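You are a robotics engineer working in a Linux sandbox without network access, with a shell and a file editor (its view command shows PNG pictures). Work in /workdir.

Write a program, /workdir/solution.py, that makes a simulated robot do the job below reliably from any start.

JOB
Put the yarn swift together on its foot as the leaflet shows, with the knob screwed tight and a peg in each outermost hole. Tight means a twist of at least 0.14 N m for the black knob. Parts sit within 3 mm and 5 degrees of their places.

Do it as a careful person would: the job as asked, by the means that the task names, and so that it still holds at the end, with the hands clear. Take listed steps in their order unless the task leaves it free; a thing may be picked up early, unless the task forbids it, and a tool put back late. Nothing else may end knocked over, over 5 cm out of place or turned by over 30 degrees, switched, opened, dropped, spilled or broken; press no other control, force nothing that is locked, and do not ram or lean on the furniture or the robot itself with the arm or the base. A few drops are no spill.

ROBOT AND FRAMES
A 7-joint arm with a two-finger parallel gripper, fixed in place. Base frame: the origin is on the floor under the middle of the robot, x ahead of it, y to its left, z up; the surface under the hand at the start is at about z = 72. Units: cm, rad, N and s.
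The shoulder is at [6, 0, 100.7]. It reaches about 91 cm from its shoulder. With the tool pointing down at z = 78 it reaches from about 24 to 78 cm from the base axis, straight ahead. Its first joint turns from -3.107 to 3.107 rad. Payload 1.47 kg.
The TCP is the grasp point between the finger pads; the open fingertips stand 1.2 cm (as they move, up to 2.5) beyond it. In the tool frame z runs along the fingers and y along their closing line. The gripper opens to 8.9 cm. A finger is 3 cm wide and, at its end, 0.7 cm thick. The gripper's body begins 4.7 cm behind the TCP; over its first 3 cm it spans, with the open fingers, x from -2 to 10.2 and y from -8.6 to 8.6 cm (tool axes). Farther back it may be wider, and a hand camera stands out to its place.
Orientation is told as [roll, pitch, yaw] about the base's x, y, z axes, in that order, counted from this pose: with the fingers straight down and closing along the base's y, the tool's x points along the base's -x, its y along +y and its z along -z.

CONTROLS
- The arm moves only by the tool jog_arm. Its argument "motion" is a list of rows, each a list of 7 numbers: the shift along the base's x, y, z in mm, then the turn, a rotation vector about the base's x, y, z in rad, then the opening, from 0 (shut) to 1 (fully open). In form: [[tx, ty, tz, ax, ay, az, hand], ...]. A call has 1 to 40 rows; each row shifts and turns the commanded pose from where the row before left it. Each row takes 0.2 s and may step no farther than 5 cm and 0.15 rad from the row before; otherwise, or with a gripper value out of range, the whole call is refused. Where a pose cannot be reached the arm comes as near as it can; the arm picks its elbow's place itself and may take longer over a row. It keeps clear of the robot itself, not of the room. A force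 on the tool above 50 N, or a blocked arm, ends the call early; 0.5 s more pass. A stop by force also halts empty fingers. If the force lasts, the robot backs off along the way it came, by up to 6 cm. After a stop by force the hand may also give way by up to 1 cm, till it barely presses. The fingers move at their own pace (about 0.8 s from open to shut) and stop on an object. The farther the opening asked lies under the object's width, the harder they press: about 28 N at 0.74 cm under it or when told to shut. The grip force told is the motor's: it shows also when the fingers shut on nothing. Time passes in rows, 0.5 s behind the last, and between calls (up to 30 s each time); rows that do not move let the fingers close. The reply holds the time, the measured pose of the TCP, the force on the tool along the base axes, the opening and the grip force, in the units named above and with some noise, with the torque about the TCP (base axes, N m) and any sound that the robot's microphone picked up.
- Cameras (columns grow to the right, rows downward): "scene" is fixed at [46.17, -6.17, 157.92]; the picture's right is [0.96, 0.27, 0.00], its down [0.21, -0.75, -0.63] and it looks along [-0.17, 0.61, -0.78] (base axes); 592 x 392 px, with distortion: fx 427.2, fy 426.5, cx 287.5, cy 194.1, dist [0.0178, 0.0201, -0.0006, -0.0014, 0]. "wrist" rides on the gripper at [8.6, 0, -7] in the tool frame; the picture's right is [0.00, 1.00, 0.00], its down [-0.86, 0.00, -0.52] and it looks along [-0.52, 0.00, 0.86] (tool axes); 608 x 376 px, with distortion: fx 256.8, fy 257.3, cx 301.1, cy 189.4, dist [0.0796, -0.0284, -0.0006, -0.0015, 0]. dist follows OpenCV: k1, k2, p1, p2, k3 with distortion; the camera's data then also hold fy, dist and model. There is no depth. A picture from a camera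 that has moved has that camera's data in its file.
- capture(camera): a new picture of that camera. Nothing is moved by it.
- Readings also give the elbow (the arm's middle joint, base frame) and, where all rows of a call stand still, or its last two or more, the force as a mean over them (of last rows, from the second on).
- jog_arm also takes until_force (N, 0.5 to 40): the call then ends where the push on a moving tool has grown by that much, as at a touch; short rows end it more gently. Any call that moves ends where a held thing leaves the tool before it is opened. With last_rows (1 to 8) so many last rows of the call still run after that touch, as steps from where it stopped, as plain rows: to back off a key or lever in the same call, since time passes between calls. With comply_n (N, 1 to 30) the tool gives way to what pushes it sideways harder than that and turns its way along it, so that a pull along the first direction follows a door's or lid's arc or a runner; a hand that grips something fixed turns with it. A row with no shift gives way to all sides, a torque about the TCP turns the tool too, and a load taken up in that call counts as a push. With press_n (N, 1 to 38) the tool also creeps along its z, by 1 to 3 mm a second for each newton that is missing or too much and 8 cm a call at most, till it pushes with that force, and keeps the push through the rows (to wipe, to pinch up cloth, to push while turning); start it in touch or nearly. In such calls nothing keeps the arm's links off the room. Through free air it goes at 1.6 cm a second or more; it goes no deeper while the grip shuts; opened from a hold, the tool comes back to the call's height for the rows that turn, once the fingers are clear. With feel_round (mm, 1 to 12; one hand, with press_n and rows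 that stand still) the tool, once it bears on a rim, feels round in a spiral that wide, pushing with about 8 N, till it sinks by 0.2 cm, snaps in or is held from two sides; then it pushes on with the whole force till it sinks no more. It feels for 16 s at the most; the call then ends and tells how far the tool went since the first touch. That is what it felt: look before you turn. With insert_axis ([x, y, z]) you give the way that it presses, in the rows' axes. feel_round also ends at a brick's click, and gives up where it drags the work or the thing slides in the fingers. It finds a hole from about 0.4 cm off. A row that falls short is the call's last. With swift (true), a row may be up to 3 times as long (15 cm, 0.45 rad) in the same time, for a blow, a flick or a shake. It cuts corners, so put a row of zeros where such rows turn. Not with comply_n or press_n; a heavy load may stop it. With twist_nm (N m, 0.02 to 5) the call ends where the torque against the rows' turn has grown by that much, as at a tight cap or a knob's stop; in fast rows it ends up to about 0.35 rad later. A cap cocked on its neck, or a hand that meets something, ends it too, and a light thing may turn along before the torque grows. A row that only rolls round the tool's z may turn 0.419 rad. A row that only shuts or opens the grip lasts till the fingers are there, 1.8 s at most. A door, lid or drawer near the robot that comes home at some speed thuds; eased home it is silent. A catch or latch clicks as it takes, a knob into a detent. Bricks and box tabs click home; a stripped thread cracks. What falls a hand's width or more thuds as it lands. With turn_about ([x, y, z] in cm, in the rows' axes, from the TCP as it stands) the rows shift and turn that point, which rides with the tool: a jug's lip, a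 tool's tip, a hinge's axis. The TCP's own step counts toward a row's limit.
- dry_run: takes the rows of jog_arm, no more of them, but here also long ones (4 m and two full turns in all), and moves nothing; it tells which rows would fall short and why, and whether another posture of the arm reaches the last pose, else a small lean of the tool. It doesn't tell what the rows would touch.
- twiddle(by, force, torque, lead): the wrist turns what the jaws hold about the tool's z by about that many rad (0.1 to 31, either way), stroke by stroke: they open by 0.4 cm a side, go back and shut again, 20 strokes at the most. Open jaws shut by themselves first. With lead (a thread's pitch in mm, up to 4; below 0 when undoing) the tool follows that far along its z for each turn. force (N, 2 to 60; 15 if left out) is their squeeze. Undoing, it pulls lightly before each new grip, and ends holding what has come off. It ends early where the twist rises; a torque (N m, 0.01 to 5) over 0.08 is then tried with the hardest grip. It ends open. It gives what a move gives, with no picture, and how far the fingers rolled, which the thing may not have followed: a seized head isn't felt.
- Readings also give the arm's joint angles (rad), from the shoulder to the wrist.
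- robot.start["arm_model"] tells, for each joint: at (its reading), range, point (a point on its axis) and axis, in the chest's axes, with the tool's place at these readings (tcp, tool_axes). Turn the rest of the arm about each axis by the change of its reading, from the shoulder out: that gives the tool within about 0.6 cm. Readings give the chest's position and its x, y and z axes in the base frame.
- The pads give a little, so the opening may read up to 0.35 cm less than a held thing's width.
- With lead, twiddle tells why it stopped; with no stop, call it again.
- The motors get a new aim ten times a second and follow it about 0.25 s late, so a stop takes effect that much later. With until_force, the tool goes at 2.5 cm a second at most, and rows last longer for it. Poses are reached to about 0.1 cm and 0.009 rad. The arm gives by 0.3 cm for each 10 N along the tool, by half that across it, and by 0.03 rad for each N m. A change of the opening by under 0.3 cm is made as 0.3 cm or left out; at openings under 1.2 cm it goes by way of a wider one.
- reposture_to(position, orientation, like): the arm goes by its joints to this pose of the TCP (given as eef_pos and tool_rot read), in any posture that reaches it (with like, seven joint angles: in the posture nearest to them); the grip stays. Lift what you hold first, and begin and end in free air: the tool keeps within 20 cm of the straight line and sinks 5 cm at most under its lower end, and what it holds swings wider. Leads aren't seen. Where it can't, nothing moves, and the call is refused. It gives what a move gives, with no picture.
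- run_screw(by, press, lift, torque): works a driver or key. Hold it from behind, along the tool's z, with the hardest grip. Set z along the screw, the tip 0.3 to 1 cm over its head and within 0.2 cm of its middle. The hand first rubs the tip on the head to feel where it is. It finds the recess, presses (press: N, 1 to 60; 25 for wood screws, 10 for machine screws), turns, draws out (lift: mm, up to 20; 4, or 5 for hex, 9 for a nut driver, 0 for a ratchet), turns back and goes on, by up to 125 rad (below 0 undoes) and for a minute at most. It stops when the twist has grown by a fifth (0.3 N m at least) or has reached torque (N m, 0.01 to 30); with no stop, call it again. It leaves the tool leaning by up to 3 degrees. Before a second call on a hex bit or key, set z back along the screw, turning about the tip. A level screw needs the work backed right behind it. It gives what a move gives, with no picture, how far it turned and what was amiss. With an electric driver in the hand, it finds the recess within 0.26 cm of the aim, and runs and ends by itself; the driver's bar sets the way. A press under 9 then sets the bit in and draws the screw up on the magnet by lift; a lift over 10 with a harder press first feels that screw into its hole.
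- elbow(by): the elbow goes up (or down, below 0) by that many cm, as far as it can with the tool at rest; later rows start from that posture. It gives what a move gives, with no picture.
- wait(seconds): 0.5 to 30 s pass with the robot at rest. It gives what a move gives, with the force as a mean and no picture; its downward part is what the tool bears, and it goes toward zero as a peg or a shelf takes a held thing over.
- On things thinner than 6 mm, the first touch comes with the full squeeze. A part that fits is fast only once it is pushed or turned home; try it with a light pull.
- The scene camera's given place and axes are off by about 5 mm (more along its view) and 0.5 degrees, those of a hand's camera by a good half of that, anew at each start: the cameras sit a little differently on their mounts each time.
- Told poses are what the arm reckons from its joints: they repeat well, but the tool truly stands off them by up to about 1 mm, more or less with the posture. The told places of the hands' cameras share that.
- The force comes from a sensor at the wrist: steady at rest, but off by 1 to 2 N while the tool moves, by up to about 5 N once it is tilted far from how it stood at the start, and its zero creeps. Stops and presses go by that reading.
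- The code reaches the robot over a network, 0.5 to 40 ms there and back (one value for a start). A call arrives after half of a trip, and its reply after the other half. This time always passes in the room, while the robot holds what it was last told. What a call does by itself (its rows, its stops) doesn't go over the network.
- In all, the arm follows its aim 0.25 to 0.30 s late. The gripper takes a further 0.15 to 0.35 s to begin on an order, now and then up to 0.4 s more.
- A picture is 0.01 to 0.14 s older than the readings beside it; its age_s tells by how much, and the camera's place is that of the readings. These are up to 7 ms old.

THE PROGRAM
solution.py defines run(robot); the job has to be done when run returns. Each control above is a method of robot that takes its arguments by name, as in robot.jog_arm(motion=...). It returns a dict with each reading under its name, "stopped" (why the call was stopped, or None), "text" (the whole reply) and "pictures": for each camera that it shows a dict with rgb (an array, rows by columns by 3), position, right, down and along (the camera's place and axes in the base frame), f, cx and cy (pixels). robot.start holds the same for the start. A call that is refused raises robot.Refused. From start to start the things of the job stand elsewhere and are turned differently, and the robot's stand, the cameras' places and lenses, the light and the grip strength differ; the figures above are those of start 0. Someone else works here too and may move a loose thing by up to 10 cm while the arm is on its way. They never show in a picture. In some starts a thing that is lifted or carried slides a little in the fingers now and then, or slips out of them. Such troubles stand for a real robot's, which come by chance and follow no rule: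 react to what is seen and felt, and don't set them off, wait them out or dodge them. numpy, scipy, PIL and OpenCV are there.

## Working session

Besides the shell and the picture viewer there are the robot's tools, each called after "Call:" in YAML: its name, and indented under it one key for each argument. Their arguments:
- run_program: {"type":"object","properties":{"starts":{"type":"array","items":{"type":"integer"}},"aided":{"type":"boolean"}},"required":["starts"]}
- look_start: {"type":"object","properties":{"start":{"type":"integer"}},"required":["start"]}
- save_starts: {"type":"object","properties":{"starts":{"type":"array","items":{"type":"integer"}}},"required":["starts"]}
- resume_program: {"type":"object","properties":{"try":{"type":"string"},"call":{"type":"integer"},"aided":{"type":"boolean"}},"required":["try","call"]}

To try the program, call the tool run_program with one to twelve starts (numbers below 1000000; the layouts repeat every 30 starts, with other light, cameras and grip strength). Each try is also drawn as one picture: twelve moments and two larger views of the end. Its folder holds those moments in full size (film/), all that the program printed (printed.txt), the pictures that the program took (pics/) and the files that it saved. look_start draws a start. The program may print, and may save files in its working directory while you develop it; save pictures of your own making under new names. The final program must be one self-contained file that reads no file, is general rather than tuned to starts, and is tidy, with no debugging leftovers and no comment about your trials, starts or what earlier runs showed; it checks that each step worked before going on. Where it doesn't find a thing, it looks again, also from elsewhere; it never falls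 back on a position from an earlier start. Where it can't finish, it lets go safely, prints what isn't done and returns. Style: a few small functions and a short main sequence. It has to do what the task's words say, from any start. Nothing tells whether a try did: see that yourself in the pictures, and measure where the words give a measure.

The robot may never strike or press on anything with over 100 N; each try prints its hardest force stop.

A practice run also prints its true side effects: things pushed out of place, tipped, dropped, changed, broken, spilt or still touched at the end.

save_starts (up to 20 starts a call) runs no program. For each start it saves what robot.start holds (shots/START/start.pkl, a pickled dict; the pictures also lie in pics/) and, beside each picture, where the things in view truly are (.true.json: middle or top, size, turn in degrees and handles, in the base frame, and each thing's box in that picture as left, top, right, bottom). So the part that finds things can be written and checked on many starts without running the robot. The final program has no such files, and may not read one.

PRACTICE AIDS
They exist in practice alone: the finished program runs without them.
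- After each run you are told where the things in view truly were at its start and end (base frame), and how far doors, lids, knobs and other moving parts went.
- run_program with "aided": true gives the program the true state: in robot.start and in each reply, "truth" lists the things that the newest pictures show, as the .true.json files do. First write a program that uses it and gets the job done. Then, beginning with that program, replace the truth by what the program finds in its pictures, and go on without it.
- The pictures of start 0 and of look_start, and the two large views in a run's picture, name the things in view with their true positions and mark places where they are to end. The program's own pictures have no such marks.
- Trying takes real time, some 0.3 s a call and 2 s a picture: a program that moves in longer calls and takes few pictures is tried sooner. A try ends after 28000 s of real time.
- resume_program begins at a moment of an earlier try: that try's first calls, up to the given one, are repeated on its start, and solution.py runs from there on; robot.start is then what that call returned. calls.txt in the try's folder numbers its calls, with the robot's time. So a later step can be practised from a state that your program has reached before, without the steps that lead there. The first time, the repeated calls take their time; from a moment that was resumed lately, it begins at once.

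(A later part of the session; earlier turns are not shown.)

```bash
cd /workdir && cat src/a_head.py src/b_view.py
```

```text
"""Put the yarn swift together: washer, dark arm, pale arm, knob, then four pegs.

The wrist camera is calibrated on the holes of the swift's arms. Every part is
found in its pictures, measured again in the fingers, set in place and checked.
Lengths are in cm, angles in rad.
"""
from contextlib import suppress
from copy import copy
from dataclasses import dataclass, field, replace
from functools import cache, cached_property, partial
from itertools import permutations, product, takewhile

import cv2
import numpy as np
from scipy.ndimage import gaussian_filter1d, maximum_filter
from scipy.optimize import least_squares, minimize
from scipy.spatial.transform import Rotation

UP = np.array([0.0, 0.0, 1.0])
TABLE = 72.0

# The kit. Heights of seats are those of a part's underside.
ARM_HALF, ARM_WIDTH, ARM_HEIGHT, NOTCH = 18.5, 2.6, 1.8, 0.9
KIT = {"washer": 1, "dark": 1, "pale": 1, "knob": 1, "peg": 4}
ARMS = ("dark", "pale")
HOLES = np.array([-16.2, -12.7, -9.2, 0.0, 9.2, 12.7, 16.2])
PEG_LENGTH, TENON, PEG_HEAD = 10.0, 1.5, 9.3
CROSS_TOP = TABLE + 7.5
SEAT = {"washer": TABLE + 5.2, "dark": TABLE + 5.7, "pale": TABLE + 5.7,
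        "knob": TABLE + 7.6, "peg": CROSS_TOP - TENON}
KNOB_ON_THREAD = TABLE + 8.33
TIGHT = 0.25  # N m, well over the 0.14 asked for
BOARD = 0.4  # thickness of the board that bears the pegs' block
PEG_IN_BLOCK = TABLE + 0.5
WIDTH = {"washer": 3.4, "dark": ARM_WIDTH, "pale": ARM_WIDTH, "knob": 3.1, "peg": 1.7}
HOVER = {"washer": 5.0, "dark": 4.2, "pale": 4.2, "knob": 2.6, "peg": 4.0}  # above the seat, for the last look
LEAFLET_HALF, LEAFLET_HEIGHT, LEAFLET_LEAN, LEAFLET_DEPTH = 21.0, 26.5, 15.3, 19.3

# The robot.
SHOULDER = np.array([6.0, 0.0, 100.7])
FULL_OPENING = 8.88
LONGEST_STRETCH = 63.3
LOOKOUT = TABLE + 34.0  # height of the TCP for looking over the table
BODY_CORNER = (10.2, 0.0, -4.7)  # of the gripper, on the camera's side, in the tool frame
DOWNWARD = np.diag([-1.0, 1.0, -1.0])
FINGER = [(0.7, 0.0, 1.9), (1.2, 1.9, 4.2), (2.0, 4.2, 5.6), (4.2, 5.6, 7.2)]  # thickness, from, to behind the tip


class Trouble(Exception):
    """A step did not go as planned, and may be tried again."""


class Stuck(Exception):
    """The job cannot be finished."""


# ------------------------------------------------------------------ geometry

def heading(angle):
    return np.array([np.cos(angle), np.sin(angle), 0.0])


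def bearing(vector):
    return np.arctan2(vector[1], vector[0])


def wrapped(angle, period=2 * np.pi):
    return (angle + period / 2) % period - period / 2


def turn(vector):
    return Rotation.from_rotvec(vector).as_matrix()


def at_height(point, z):
    return np.array([point[0], point[1], z])


def apart(a, b):
    """Distance as seen from above."""
    return np.linalg.norm(a[..., :2] - b[..., :2], axis=-1)


@dataclass
class Pose:
    """A place and its axes. Parts have their origin in the middle of the underside."""
    at: np.ndarray
    axes: np.ndarray = field(default_factory=lambda: np.eye(3))

    def place(self, points):
        return self.at + np.asarray(points, float) @ self.axes.T

    def local(self, points):
        return (points - self.at) @ self.axes

    def __matmul__(self, other):
        return Pose(self.place(other.at), self.axes @ other.axes)

    def inverse(self):
        return Pose(-self.at @ self.axes, self.axes.T)

    def nudged(self, step):
        """Shifted and turned by six numbers along its own axes."""
        return self @ Pose(np.array(step[:3], float), turn(step[3:6]))

    def raised(self, height):
        return Pose(self.at + height * UP, self.axes)

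    @property
    def angle(self):
        return bearing(self.axes[:, 0])

    @property
    def is_fallen(self):
        return self.axes[2, 2] < 0.5


def flat(point, angle=0.0):
    return Pose(np.array(point, float), turn(angle * UP))


def turned(*profile):
    """Surface points of a convex turned piece, from (radius, height) pairs."""
    angles = np.linspace(0, 2 * np.pi, 48, endpoint=False)
    return np.array([[r * np.cos(a), r * np.sin(a), h] for r, h in profile for a in angles])


BAR = np.array([[x, side * y, z] for x in np.linspace(-ARM_HALF, ARM_HALF, 38) for side in (-1, 1)
                for y, z in ((1.2, 0.0), (1.3, 0.1), (1.3, 1.7), (1.2, 1.8))])
SHAPE = {
    "dark": [BAR], "pale": [BAR], "cross": [BAR, BAR[:, [1, 0, 2]]],
    "foot": [turned((6.0, 0.2), (6.22, 0.9), (6.1, 1.4))],
    "washer": [turned((1.7, 0.0), (1.7, 0.5))],
    "knob": [turned((1.53, 0.33), (1.53, 1.6), (1.3, 1.95))],
    "peg": [turned((0.22, 0.0), (0.43, 0.28), (0.43, TENON)), turned((0.885, TENON), (0.895, 1.8), (0.685, 2.3)),
            turned((0.685, 2.0), (0.645, 8.6)),
            turned((0.6, 8.5), (0.79, 8.9), (0.8, PEG_HEAD), (0.77, 9.6), (0.63, 9.85), (0.35, PEG_LENGTH))],
}


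def hole_points(kind):
    """Middles of the holes on the upper side of an arm or of the whole cross."""
    if kind not in ARMS + ("cross",):
        return np.zeros((0, 3))
    if kind == "cross":
        points = hole_points("pale")[HOLES != 0]
        return np.vstack([points, points[:, [1, 0, 2]]])
    points = np.c_[HOLES, 0 * HOLES, np.full(len(HOLES), ARM_HEIGHT)]
    points[HOLES == 0, 2] -= NOTCH if kind == "dark" else 0
    return points


def fingertip(width):
    """How far the fingertips stand beyond the TCP at an opening."""
    return np.sqrt(5.5 ** 2 - (width / 2 - 0.9) ** 2) - 3.0


def finger_boxes(width):
    """The fingers as boxes in the tool frame, each a list of (low, high) for x, y and z."""
    tip = fingertip(width)
    return [[(-1.5, 1.5), (side * width / 2, side * (width / 2 + thick)), (tip - to, tip - start)]
            for side in (-1, 1) for thick, start, to in FINGER]


def leaflet_corners(leaflet):
    """The leaflet's pose lies on the middle of its lower edge, with x pointing behind it."""
    return leaflet.place([[depth, side * (LEAFLET_HALF + 0.5), z] for side in (-1, 1)
                          for depth, z in ((0, 0), (LEAFLET_LEAN, LEAFLET_HEIGHT), (LEAFLET_DEPTH, 0))])


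# ------------------------------------------------------------------ pictures

def ramp(values, low, high):
    return np.clip((values - low) / (high - low), 0, 1)


class View:
    """One picture with its camera. Colours are logarithms, counted from the table's blue."""

    def __init__(self, picture, mount=np.zeros(6)):
        left, _, right = np.linalg.svd(np.c_[picture["right"], picture["down"], picture["along"]])
        self.told = Pose(np.array(picture["position"], float), left @ right)
        self.camera = self.told.nudged(mount)
        self.focal = np.array([picture["f"], picture.get("fy", picture["f"])])
        self.middle = np.array([picture["cx"], picture["cy"]]) - 0.5
        self.lens = np.array(picture.get("dist", np.zeros(5)), float)
        self.rgb = cv2.GaussianBlur(np.asarray(picture["rgb"], np.float32), (0, 0), 0.6)
        self.seen = np.ones(self.rgb.shape[:2], np.float32)

    @cached_property
    def colour(self):
        red, green, blue = np.moveaxis(np.log(self.rgb + 8), 2, 0)
        warm, lit = red - blue, self.rgb[..., 1] > 45
        table = lit & (warm < np.percentile(warm[lit], 3) + 0.12)
        shades = {"red": red - green, "yellow": green - blue, "warm": warm, "light": green, "wood": red}
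        return {name: shade - np.median(shade[table]) for name, shade in shades.items()}

    def shade(self, name):
        """A colour channel, or how much each pixel looks like a material (0 to 1)."""
        c = self.colour
        if name not in c:
            neutral = ramp(c["warm"], 0.08, 0.16) * ramp(c["warm"], 0.6, 0.45)
            c[name] = {
                "table": lambda: ramp(c["warm"], 0.2, 0.1),
                "white": lambda: neutral * ramp(c["light"], 0.05, 0.3),
                "black": lambda: neutral * ramp(c["light"], -0.1, -0.4),
                "orange": lambda: ramp(c["red"], 0.42, 0.54),
                "gold": lambda: ramp(c["yellow"] - c["red"], 0.35, 0.6),
                "timber": lambda: ramp(c["warm"], 0.3, 0.55),
                "dull": lambda: -c["light"] - 2 * np.minimum(abs(c["warm"] - 0.33), 0.35),
            }[name]()
        return c[name]

    def project(self, points, camera=None):
        inside = (camera or self.camera).local(points)
        xy = inside[..., :2] / np.maximum(inside[..., 2:], 0.1)
        x, y = xy[..., :1], xy[..., 1:]
        k1, k2, p1, p2, k3 = self.lens
        r2 = np.minimum(x * x + y * y, 2.6)
        bent = xy * (1 + r2 * (k1 + r2 * (k2 + r2 * k3)) + 2 * np.clip(p1 * y + p2 * x, -0.1, 0.1))
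        return (bent + r2 * [p2, p1]) * self.focal + self.middle

    def read(self, image, pixels):
        pixels = np.asarray(pixels, np.float32)
        flat_pixels = pixels.reshape(-1, pixels.shape[-2], 2)
        values = cv2.remap(image, flat_pixels[..., 0], flat_pixels[..., 1], cv2.INTER_LINEAR)
        return values.reshape(pixels.shape[:-1] + image.shape[2:])

    def sample(self, names, points):
        """The named shades at these points of the room (0 where hidden), then whether they are seen."""
        pixels = self.project(points)
        seen = self.read(self.seen, pixels)
        return [self.read(self.shade(name), pixels) * seen for name in names] + [seen]

    def hide(self, corners):
        """Leave out what a convex body covers."""
        pairs = np.array(list(permutations(corners, 2)))
        points = np.vstack([pairs[:, 0] * t + pairs[:, 1] * (1 - t) for t in np.linspace(0.5, 1, 8)])
        points = points[self.camera.local(points)[:, 2] > 1.5]
        if len(points) > 2:
            hull = cv2.convexHull(self.project(points).astype(np.int32))
            cv2.fillConvexPoly(self.seen, hull, 0)
            cv2.polylines(self.seen, [hull], True, 0, 5)

    def whole(self):
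        """The same view with nothing left out."""
        view = copy(self)
        view.seen = np.ones_like(self.seen)
        return view


def floor_grid(middle, half, step, z):
    ticks = np.arange(-half, half + step / 2, step)
    x, y = np.meshgrid(ticks + middle[0], ticks + middle[1])
    return np.dstack([x, y, np.full_like(x, z)])


def ring_mean(image, inner, outer, step):
    reach = int(outer / step)
    radius = step * np.hypot(*np.mgrid[-reach:reach + 1, -reach:reach + 1])
    kernel = ((radius >= inner) & (radius <= outer)).astype(np.float32)
    return cv2.filter2D(image, -1, kernel / kernel.sum())


def peaks(score, grid, least, spacing):
    """(score, point) of the local maxima, best first, no two of them closer than spacing."""
    found = []
    rows, columns = np.nonzero((score > least) & (score == maximum_filter(score, 5)))
    for row, column in sorted(zip(rows, columns), key=lambda index: -score[index])[:400]:
        if all(apart(grid[row, column], point) > spacing for _, point in found):
            found.append((score[row, column], grid[row, column]))
    return found


def falling(profiles):
    """How much each profile falls from one sample to the next."""
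    return -gaussian_filter1d(profiles, 3, axis=1, order=1, mode="nearest")


def steepest(slopes, ticks):
    """The tick at which each row of slopes is greatest."""
    near = abs(np.arange(len(ticks)) - slopes.argmax(1)[:, None]) <= 8
    weight = np.clip(slopes - 0.6 * slopes.max(1, keepdims=True), 0, None) * near + 1e-12
    return (weight * ticks).sum(1) / weight.sum(1)


# ------------------------------------------------------------------ measuring

FINE = 0.2
# The shade that falls at a part's outline, and by how much per pixel at least.
OUTLINE_SHADE = {"washer": ("yellow", 0.06), "knob": ("dull", 0.06), "peg": ("red", 0.025),
                 **dict.fromkeys(("foot", "cross") + ARMS, ("warm", 0.07))}


def outline(view, kind, pose):
    """Points of a part, in its own frame, that form its outline, with the normals there."""
    hulls, points, normals = [], [np.zeros((0, 3))], [np.zeros((0, 2))]
    for piece in SHAPE[kind]:
        seen_from = view.camera.local(pose.place(piece))
        piece = piece[np.hypot(*seen_from[:, :2].T) < 1.6 * seen_from[:, 2]]
        if len(piece) > 2:
            pixels = view.project(pose.place(piece)).astype(np.float32)
            order = cv2.convexHull(pixels, returnPoints=False)[:, 0]
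            hulls.append((piece[order], pixels[order]))
    for corners, pixels in hulls:
        side = np.roll(pixels, -1, 0) - pixels
        length = np.linalg.norm(side, axis=1) + 1e-6
        ends = np.cumsum(length)
        marks = np.linspace(0, ends[-1], int(np.clip(ends[-1] / 2, 12, 200)), endpoint=False)
        k = np.searchsorted(ends, marks, "right")
        share = 1 - ((ends[k] - marks) / length[k])[:, None]
        free = [all(cv2.pointPolygonTest(other, tuple(pixel), True) < -0.5
                    for _, other in hulls if other is not pixels) for pixel in pixels[k] + share * side[k]]
        points.append((corners[k] + share * (np.roll(corners, -1, 0)[k] - corners[k]))[free])
        normals.append((side[k, ::-1] * [1, -1] / length[k, None])[free])
    return np.vstack(points), np.vstack(normals)


def outline_marks(view, kind, pose, reach):
    """Edges sought within reach of a part's outline. From afar they are told by the part's shade, then by any contrast.

    Rows hold the point, the normal, the pixel (nan where none is found) and whether the shade is right there.
    """
    points, normals = outline(view, kind, pose)
    if not len(points):
        return np.zeros((0, 8))
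    pixels = view.project(pose.place(points))
    span = max(3.0, reach * view.focal[0] / np.linalg.norm(pose.at - view.camera.at))
    ticks = np.arange(-span, span, 0.25)
    lines = pixels[:, None] + ticks[:, None] * normals[:, None]
    name, least = OUTLINE_SHADE[kind]
    slopes = 4 * falling(view.read(view.shade(name), lines)) / least
    right_shade = slopes.max(1) > 1
    if reach < FINE:
        slopes = np.linalg.norm(falling(view.read(view.rgb, lines)), axis=2) * np.exp(-(ticks / span) ** 2)
    offsets = np.where(slopes.max(1) > 1, steepest(slopes, ticks), np.nan)
    inside = np.all((pixels > span) & (pixels < np.array(view.seen.shape[::-1]) - span - 1), axis=1)
    marks = np.c_[points, normals, pixels + offsets[:, None] * normals, right_shade]
    return marks[inside & (view.read(view.seen, pixels) > 0.5)]


def centre_hole(view, point, axes):
    """The exact middle of the hole near a point, in the plane of axes; nan if it is not round."""
    rim = np.array([heading(a) for a in np.linspace(0, 2 * np.pi, 32, endpoint=False)])
    ticks = np.linspace(0.3, 0.75, 24)
    design = np.c_[rim[:, :2], np.ones(len(rim))]
    for _ in range(8):
        colours = view.read(view.rgb, view.project(point + (rim @ axes.T)[:, None] * ticks[:, None]))
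        unlike_wood = np.linalg.norm(colours - colours[:, -2:].mean(1, keepdims=True), axis=-1)
        contrast = unlike_wood[:, :10].max(1) + 1e-6
        inside = ramp(np.maximum.accumulate(unlike_wood[:, ::-1], axis=1) / contrast[:, None], 0.3, 0.7)
        radii = ticks[0] + np.ptp(ticks) * inside.mean(1)
        weights = clear = np.minimum(contrast / (0.2 * colours[:, -1].mean() + 1), 1)
        for _ in range(3):
            circle = np.linalg.lstsq(design * weights[:, None], radii * weights, rcond=None)[0]
            weights = clear / np.hypot(1, (design @ circle - radii) / 0.03)
        point = point + axes[:, :2] @ circle[:2]
    return point if weights.mean() > 0.45 and 0.38 < circle[2] < 0.56 else np.full(3, np.nan)


def hole_scores(view, grid, step):
    """How much each point of a grid looks like a dark hole in wood, and how light the wood is."""
    wood, timber, seen = view.sample(["wood", "timber"], grid)
    around = ring_mean(wood, 0.65, 1.0, step)
    uneven = np.sqrt(np.abs(ring_mean(wood * wood, 0.65, 1.0, step) - around ** 2))
    score = around - ring_mean(wood, 0, 0.3, step) - uneven
    fits = (ring_mean(timber, 0.65, 1.0, step) > 0.4) & (ring_mean(seen, 0, 1.0, step) > 0.98)
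    return score * fits, around


def hole_marks(view, kind, pose, reach=0.0):
    """The holes of an arm, in the form of outline_marks. With reach, the darkest spot that near is taken."""
    marks = []
    for hole in hole_points(kind):
        near, sight = pose.place(hole), view.camera.at - pose.place(hole)
        if (sight @ pose.axes[:, 2] < 0.55 * np.linalg.norm(sight) or np.linalg.norm(sight) > 52
                or view.sample([], pose.place(hole + floor_grid((0, 0), 0.6, 0.6, 0)))[0].min() < 1):
            continue
        if reach:
            grid = pose.place(hole + floor_grid((0, 0), reach + 1.0, 0.1, 0.0))
            near = grid[10:-10, 10:-10].reshape(-1, 3)[hole_scores(view, grid, 0.1)[0][10:-10, 10:-10].argmax()]
        pixel = view.project(centre_hole(view, near, pose.axes))
        marks += [[*hole, *normal, *pixel, True] for normal in ((1, 0), (0, 1), (-1, 0), (0, -1))]
    return np.reshape(marks, (-1, 8))


def misfit(view, pose, marks, camera=None):
    """How many pixels each mark lies inside the part's outline."""
    return ((view.project(pose.place(marks[:, :3]), camera) - marks[:, 5:7]) * marks[:, 3:5]).sum(1)


def measure(kind, pose, views, slack, reach=0.8):
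    """Fit a part to its edges and holes. slack gives how far each of its six freedoms may be off.

    Returns the pose and the share of the sought marks that agree with it.
    """
    scale, guess = np.r_[slack, 0.7], np.zeros(7)
    pivot = flat(PEG_HEAD * UP * (kind == "peg"))

    def moved(x):
        return (pose @ pivot).nudged(x * scale) @ pivot.inverse()

    for search in (reach, reach, max(reach / 2, FINE), 0.15, 0.12):
        near = moved(guess)
        marks = [np.vstack([outline_marks(view, kind, near, search)] + [hole_marks(view, kind, near, search * (search > FINE))] * 4)
                 for view in views]

        def errors(x):
            return np.concatenate([misfit(view, moved(x), m) + x[6] * scale[6] for view, m in zip(views, marks)])

        soft = 0.4 + 6 * (search - 0.12)
        guess = least_squares(lambda x: np.r_[0.7 * soft * np.arctan(np.nan_to_num(errors(x)) / soft), x], guess).x
    agreeing = (abs(errors(guess)) < 1.0) * np.vstack(marks)[:, 7]
    return moved(guess), agreeing.sum() / max(len(agreeing), 20)


def sag_between(before, after, arm):
    """How far the outermost hole of an arm has sunk from one picture to the next."""
    x, y = np.meshgrid(np.arange(3, ARM_HALF + 0.1, 0.07), np.arange(-1.4, 1.41, 0.07))
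    top = np.dstack([x, y, np.full_like(x, ARM_HEIGHT)])
    was = np.dstack(before.sample(["wood", "warm"], arm.place(top)))

    def mismatch(motion):
        sag, swing, shift = motion
        moved = arm.nudged([shift, 0, 0, 0, sag / HOLES[-1], swing / HOLES[-1]])
        now = np.dstack(after.sample(["wood", "warm"], moved.place(top)))
        seen = was[..., 2:] * now[..., 2:] > 0.99
        change = (now - was)[..., :2] * seen
        detail = cv2.GaussianBlur(change, (0, 0), 1) - cv2.GaussianBlur(change, (0, 0), 4)
        return np.sqrt(np.log1p((detail / 0.05) ** 2).sum() / max(seen.sum(), 1)) + 3 * shift ** 2

    return minimize(mismatch, np.zeros(3), method="Powell", bounds=[(-0.3, 1), (-0.4, 0.4), (-0.15, 0.15)],
                    options={"xtol": 0.01, "ftol": 1e-3}).x[0]


def calibrate(views, arms):
    """The camera's error on its mount, from the arms' holes seen from several sides; and the misfit."""
    slide = np.array([1, 1, 0, 0, 0, 1.0])
    guess = np.zeros(6 + 6 * len(arms))

    def placed(x):
        return {kind: pose.nudged(step * slide) for (kind, pose), step in zip(arms.items(), x[6:].reshape(-1, 6))}

    for reach in (1.4, 0.4):
        marks = [(view, kind, hole_marks(view, kind, pose, reach))
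                 for view in views for kind, pose in placed(guess).items()]

        def errors(x):
            poses = placed(x)
            found = np.concatenate([misfit(v, poses[k], m, v.told.nudged(x[:6])) for v, k, m in marks])
            return found[np.isfinite(found)]

        guess = least_squares(lambda x: np.r_[errors(x), 0.3 * x[:3], 15 * x[3:6], 0.01 * x[6:]],
                              guess, loss="soft_l1", f_scale=0.3).x
        for view in views:
            view.camera = view.told.nudged(guess[:6])
    left = abs(errors(guess))
    return guess[:6], np.percentile(left, 85) if len(left) > 120 else np.inf
```

```bash
cd /workdir && cat src/c_find.py src/d_plan.py
```

```text
# ------------------------------------------------------------------ finding

def find_foot(view):
    """The orange disc on the blue table, or None."""
    step = 0.5
    grid = floor_grid((10, 0), 85, step, TABLE + 1.2)
    warm, table, _ = view.sample(["warm", "table"], grid)
    warm = np.minimum(warm, 1.0)
    score = ring_mean(warm, 0, 5.5, step) - ring_mean(warm, 7, 9, step)
    found = peaks(score * (ring_mean(table, 7, 11, step) > 0.25), grid, 0.5, 10)
    return flat(at_height(found[0][1], TABLE)) if found else None


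def find_leaflet(views, foot):
    """The leaflet's lower edge: a white border of known length that faces the foot. Or None."""
    step, best, found = 0.4, 0.4, None
    across, deep = np.meshgrid(np.arange(-45, 45, step), np.arange(7, 40, step))
    points = np.dstack([deep, across, 0 * deep])
    for angle in bearing(foot.at - SHOULDER) + np.radians(np.arange(-60, 61, 1.5)):
        frame = flat(foot.at, angle)
        white, seen = np.sum([v.sample(["white"], frame.place(points)) for v in views], axis=0)
        white = cv2.blur(white / np.maximum(seen, 1), (int(2 * LEAFLET_HALF / step), 2))
        score = white[3:] - white[:-3]
        if score.max() > best:
            best = score.max()
            found = flat(frame.place(points[1:-2].reshape(-1, 3)[score.argmax()]), angle)
    return found


def has_tone(kind, wood):
    return (wood > 0.42) == (kind == "pale")


def find_arm(kind, views, foot):
    """The arm, by the pattern of its holes: a list of one pose or none."""
    grid = floor_grid(foot.at, 55, 0.12, TABLE + ARM_HEIGHT)
    bar = np.array([[x, y, ARM_HEIGHT] for x in np.arange(-18, 18.1, 1.0) for y in (-0.8, 0.8)])
    guesses = []
    for view in views:
        score, wood = hole_scores(view, grid, 0.12)
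        holes = np.array([point for _, point in peaks(score * has_tone(kind, wood), grid, 0.2, 1.5)[:40]])
        for first, second in permutations(holes, 2):
            for inner, outer in ((4, 5), (5, 6), (4, 6)):
                if abs(apart(first, second) - HOLES[outer] + HOLES[inner]) < 0.4:
                    angle = bearing(second - first)
                    pose = flat(at_height(first - HOLES[inner] * heading(angle), TABLE), angle)
                    hits = np.sum(apart(pose.place(hole_points(kind))[:, None], holes).min(1) < 0.6)
                    timber, seen = np.sum([v.sample(["timber"], pose.place(bar)) for v in views], axis=0)
                    guesses.append((hits + 12 * timber.sum() / max(seen.sum(), 1), pose))
    score, pose = max(guesses, key=lambda guess: guess[0], default=(0, None))
    return [pose] if score > 11.5 else []


def find_strips(kind, views, foot):
    """A fallen peg, or an arm on its side, shows as a strip of its colour. Each is given as a level pose along it."""
    step, angles = 0.4, np.radians(np.arange(0, 180, 2.0))
    name, half, width, top = ("orange", PEG_LENGTH / 2, 1.4, 0.9) if kind == "peg" else ("timber", ARM_HALF, ARM_HEIGHT, ARM_WIDTH)
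    grid = floor_grid(foot.at, 55, step, TABLE + top)
    samples = [view.sample([name, "wood"], grid) for view in views]
    strip = sum(shade * (kind == "peg" or has_tone(kind, wood)) for shade, wood, _ in samples)
    strip *= (apart(grid, foot.at) > 6.3) / np.maximum(sum(seen for *_, seen in samples), 1)
    scores = []
    for angle in angles:
        along, across, _ = abs(flat(0 * UP, angle).local(floor_grid((0, 0), half + 3.5, step, 0)).transpose(2, 0, 1))
        core = (along < half) & (across < width / 2)
        rim = (along < half + 3) & (across < 4) & ((along > half) | (across > 2))
        scores.append(cv2.filter2D(strip, -1, core / core.sum() - rim / rim.sum()))
    places = np.dstack([grid[..., :2], angles[np.argmax(scores, axis=0)]])
    return [flat([x, y, TABLE], angle) for _, (x, y, angle) in peaks(np.max(scores, axis=0), places, 0.25, 4)[:KIT[kind]]]


def find_cross(views, foot):
    """The direction of the dark arm on the spindle: a list of one angle or none."""
    angles = np.radians(np.arange(0, 180, 1.0))
    bar = np.array([[x, y, CROSS_TOP - TABLE] for x in np.r_[-18:-6.5, 7:18.5] for y in (-0.9, 0.9)])
    points = np.array([flat(foot.at, angle).place(bar) for angle in angles])
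    timber, wood, seen = np.sum([view.sample(["timber", "wood"], points) for view in views], axis=(0, 3))
    score = (timber - np.maximum(wood - 0.3 * seen, 0)) / np.maximum(seen, 1)
    score = gaussian_filter1d(score, 1.5, mode="wrap")
    return [angles[score.argmax()]] if score.max() > 0.6 else []


def find_discs(kind, views, foot):
    """Places where the washer or the knob seems to lie, the likeliest first."""
    step, name, z = 0.25, {"washer": "gold", "knob": "black"}[kind], {"washer": 1.0, "knob": 1.3}[kind]
    grid = floor_grid(foot.at, 50, step, TABLE + z)
    scores = []
    for view in views:
        shade, table, _ = view.sample([name, "table"], grid)
        score = ring_mean(shade, 0, 1.4, step) - ring_mean(shade, 2.4, 3.2, step)
        scores.append(score * (ring_mean(table, 0, 8, step) > 0.15))
    score = 0.7 * np.max(scores, axis=0) + 0.3 * np.mean(scores, axis=0)
    return [flat(at_height(point, TABLE + 0.4)) for _, point in peaks(score, grid, 0.3, 3)]


def find_standing_pegs(views, foot):
    """Pegs in their block: places whose whole upright line looks orange from every side."""
    heights = PEG_IN_BLOCK + np.linspace(2.3, 9.7, 7)
    grid = floor_grid(foot.at, 36, 0.2, PEG_IN_BLOCK)
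    orange, seen = np.sum([view.sample(["orange"], grid + (z - PEG_IN_BLOCK) * UP)
                           for view in views for z in heights], axis=0)
    score = cv2.GaussianBlur(orange / np.maximum(seen, 2 * len(heights)), (0, 0), 1.5)
    return [flat(point) for _, point in peaks(score * (apart(grid, foot.at) > 8), grid, 0.6, 2.8)]




# ------------------------------------------------------------------ room and reach

def tool(at, facing, lean=0.0, roll=0.0):
    """A pose of the TCP. The camera is on the side that it faces; lean tips the fingers that way."""
    return Pose(np.array(at, float), Rotation.from_euler("xyz", [roll, lean, facing + np.pi]).as_matrix() @ DOWNWARD)


def tool_angles(pose):
    """(facing, lean, roll), with facing counted so that the wrist never turns through its stop."""
    roll, lean, yaw = Rotation.from_matrix(pose.axes @ DOWNWARD).as_euler("xyz")
    outward = bearing(pose.at - SHOULDER)
    return np.array([outward + wrapped(yaw + np.pi - outward), lean, roll])


def wrist_twist(pose):
    return abs(tool_angles(pose)[0] - bearing(pose.at - SHOULDER))


def stretch(pose):
    """The distance that upper arm and forearm have to span."""
    along = pose.axes[:, 2]
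    wrist = pose.at - 24.7 * along - SHOULDER
    return np.hypot(wrist @ along, np.linalg.norm(np.cross(wrist, along)) - 7.6)


def within_reach(pose):
    """The pose, drawn toward the shoulder as far as need be."""
    while stretch(pose) > LONGEST_STRETCH:
        pose = Pose(pose.at - 0.3 * heading(bearing(pose.at - SHOULDER)), pose.axes)
    return pose


def between(start, end, step):
    """Poses on the straight way from start to end, a row's step apart."""
    first, last = tool_angles(start), tool_angles(end)
    count = int(max(np.linalg.norm(end.at - start.at) / step, np.linalg.norm(last - first) / 0.12)) + 1
    return [tool(start.at + t * (end.at - start.at), *(first + t * (last - first)))
            for t in np.arange(1, count + 1) / count]


# For collisions, a body is a set of upright cylinders: rows of x, y, z, radius and half height.
BULK = {
    "foot": [(0, 0, top / 2, radius, top / 2) for radius, top in ((6.3, 1.5), (5, 1.9), (3.2, 3), (2.1, 5.2), (0.5, 8.7))],
    "washer": [(0, 0, 0.25, 1.7, 0.25)],
    "knob": [(0, 0, 1.0, 1.55, 1.0)],
    "peg": [(0, 0, z, 0.88, 0.88) for z in np.linspace(0.88, 9.12, 6)],
    "block": [(0, 0, 0.5, 2.0, 1.0)],
    **dict.fromkeys(ARMS, [(x, 0, 0.9, 1.4, 0.9) for x in np.linspace(-17.3, 17.3, 29)]),
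}


@cache
def hand_bulk(opening):
    """The fingers, the gripper's body with the camera, and the wrist, in the tool frame."""
    rows = []
    for thick, start, end in FINGER:
        radius = min(thick / 2, 0.75)
        for x, out, back in product(np.linspace(radius - 1.5, 1.5 - radius, 4), {radius, thick - radius},
                                    (start + radius, end - radius)):
            rows += [(x, side * (opening / 2 + out), fingertip(opening) - back, radius, radius) for side in (-1, 1)]
    rows += [(x, y, -5.7, 1.0, 1.0) for x, y in product(np.linspace(-1, 9.2, 7), np.linspace(-4, 4, 6))]
    rows += [(x, y, -10.2, 2.5, 2.5) for x, y in product(np.linspace(-2, 8.2, 4), np.linspace(-4.2, 4.2, 4))]
    return np.array(rows + [(0, 0, z, 6.5, 6.5) for z in (-17, -25)])


@dataclass(eq=False)
class Part:
    kind: str
    pose: Pose

    def bulk(self, frame=Pose(np.zeros(3))):
        rows = np.array(BULK[self.kind], float)
        return np.c_[(frame @ self.pose).place(rows[:, :3]), rows[:, 3:]]


@dataclass
class Bench:
    """What is known of the table. Fitted parts turn with the cross and are given in its frame."""
    foot: Pose
    cross: Pose = None
    leaflet: Pose = None
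    loose: list = field(default_factory=list)
    fitted: list = field(default_factory=list)
    sockets: list = field(default_factory=list)  # the holes of the pegs' block
    views: list = field(default_factory=list)

    def obstacles(self, but=None):
        standing = [Part("foot", self.foot)] + [Part("block", flat(socket)) for socket in self.sockets] + self.loose
        return np.vstack([part.bulk() for part in standing if part is not but] + [part.bulk(self.cross) for part in self.fitted])

    def hand_gaps(self, pose, opening, obstacles):
        """As gaps, for the hand at a pose; the last column is the sloping leaflet."""
        rows = hand_bulk(opening)
        body = np.c_[pose.place(rows[:, :3]), rows[:, 3:]]
        beside, above = gaps(body, obstacles)
        depth, side, height = self.leaflet.local(body[:, :3]).T
        slope = np.minimum((depth + body[:, 3] + 0.5) / LEAFLET_LEAN, 1.0) * LEAFLET_HEIGHT
        return np.c_[beside, abs(side) - body[:, 3] - LEAFLET_HALF - 1.5], np.c_[above, height - body[:, 3] / 2 - slope]


def of_kind(parts, *kinds):
    return [part for part in parts if part.kind in kinds]


def upright(parts):
    """The pegs among the parts that have not fallen."""
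    return [peg for peg in of_kind(parts, "peg") if not peg.pose.is_fallen]


def gaps(body, obstacles):
    """How far each cylinder of a body stays beside, and above, each obstacle."""
    beside = apart(body[:, None], obstacles) - body[:, 3:4] - obstacles[:, 3]
    return beside, body[:, 2:3] - body[:, 4:5] - obstacles[:, 2] - obstacles[:, 4]


def lift_needed(beside, above):
    return np.max(1.2 - above[beside < 1.5], initial=0.0)


# ------------------------------------------------------------------ choosing grips

# Where the pads take a part (from its origin; an arm from its very middle), how far behind the fingertips that lies, and the opening before.
HOLD = {"washer": ((0, 0, 0.25), 0.28, 4.8), "knob": ((0, 0, 1.2), 0.55, 4.6), "peg": ((0, 0, PEG_HEAD), 1.7, 2.8),
        "dark": ((-2.0, 0, 0), 0.65, 4.2), "pale": ((-3.2, 0, 0), 0.65, 4.2)}
SPINS = np.radians(np.arange(0, 360, 10))


def rating(bench, pose, opening, obstacles, headroom=12.0):
    """How good a pose of the hand is: free of things, upright and easy on the wrist. Below 0 it is unfit."""
    if max(stretch(pose), stretch(pose.raised(headroom))) > LONGEST_STRETCH or wrist_twist(pose) > 2.3:
        return -9.0
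    if pose.axes[2, 2] > -0.3 or pose.place(BODY_CORNER)[2] < TABLE + 2.8:
        return -9.0
    room = np.maximum(*bench.hand_gaps(pose, opening, obstacles)).min()
    return min(room, 1.2) * max(1 - 0.7 * abs(tool_angles(pose)[1]), 0.3) * (1 - 0.08 * wrist_twist(pose))


def best_way(bench, opening, obstacles, *choices):
    """A way is a row of poses, and rates as its worst one. The best way of the first choice that has a fit one."""
    for ways in choices:
        scores = [min(rating(bench, pose, opening, obstacles) for pose in way) for way in ways]
        if max(scores) > 0:
            return ways[np.argmax(scores)]
    raise Trouble("there is no room for the hand")


def grip_at(part, facing, lean):
    """The pose of the TCP that takes a part, with the fingertips clear of the table."""
    point, inset, _ = HOLD[part.kind]
    frame = flat(part.pose.place(ARM_HEIGHT / 2 * UP), facing) if part.kind in ARMS else part.pose
    axes = tool(part.pose.at, facing, lean).axes
    tips = frame.place(point) + inset * axes[:, 2]
    tips[2] = max(tips[2], TABLE + (0.12 if part.kind == "washer" else 0.22) + 1.5 * abs(np.sin(lean)))
    return Pose(tips - fingertip(WIDTH[part.kind]) * axes[:, 2], axes)


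def in_fingers(grip, part):
    """The part in the frame of a tool that has shut on it, which centres and squares it."""
    seen = grip.inverse() @ part.pose
    pitch = np.arctan2(-seen.axes[0, 2], -seen.axes[2, 2])
    return Part(part.kind, Pose(seen.at * [1, 0, 1], turn([0, pitch, 0]) @ DOWNWARD))


def best_seat(bench, load, seats):
    """Of a part's equal seats, the one that suits the hand best, with its rating.

    A peg must be aimed most exactly along its arm, and the camera tells most exactly what lies across its view.
    """
    obstacles = bench.obstacles()
    hovering = [(bench.cross @ seat @ load.pose.inverse()).raised(HOVER[load.kind]) for seat in seats]
    headroom, along_arm = (3.0, 0.6) if load.kind == "peg" else (12.0, 0.0)
    scores = [rating(bench, pose, HOLD[load.kind][2], obstacles, headroom) * (1 - along_arm * abs(np.cos(seat.angle - bearing(seat.at))))
              for pose, seat in zip(hovering, seats)]
    return max(scores), seats[np.argmax(scores)]


def slants(peg):
    """Facings and leans at which the fingers slant toward a fallen peg's tenon: part of the turn that stands it up."""
    to_head = bearing(peg.pose.axes[:, 2])
    return [(to_head, -0.4), (to_head + np.pi, 0.6), (to_head + np.pi, 0.8)]


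def grips_on(part):
    """The facings and leans at which a part can be taken, in lists of falling preference."""
    leans = (0.0, 0.1, 0.2) if part.kind == "washer" else np.arange(0, 0.65, 0.1)
    if part.kind == "peg" and part.pose.is_fallen:
        return [slants(part), product(bearing(part.pose.axes[:, 2]) + np.array([0, np.pi]), leans)]
    return [product(part.pose.angle + np.array([0, np.pi]) if part.kind in ARMS else SPINS, leans)]


def best_grip(bench, part, seats=None):
    """(rating, facing, lean) of the best grip on a part from which one of the seats is reached."""
    obstacles, feasible = bench.obstacles(but=part), {}
    for grips in grips_on(part):
        rated = [(rating(bench, grip_at(part, *grip), HOLD[part.kind][2], obstacles), *grip) for grip in grips]
        for score, facing, lean in sorted(rated, reverse=True):
            if seats is not None and lean not in feasible:
                feasible[lean] = best_seat(bench, in_fingers(grip_at(part, facing, lean), part), seats)[0] > 0.2
            if score > 0.05 and feasible.get(lean, True):
                return score, facing, lean
    return -9.0, 0.0, 0.0
```

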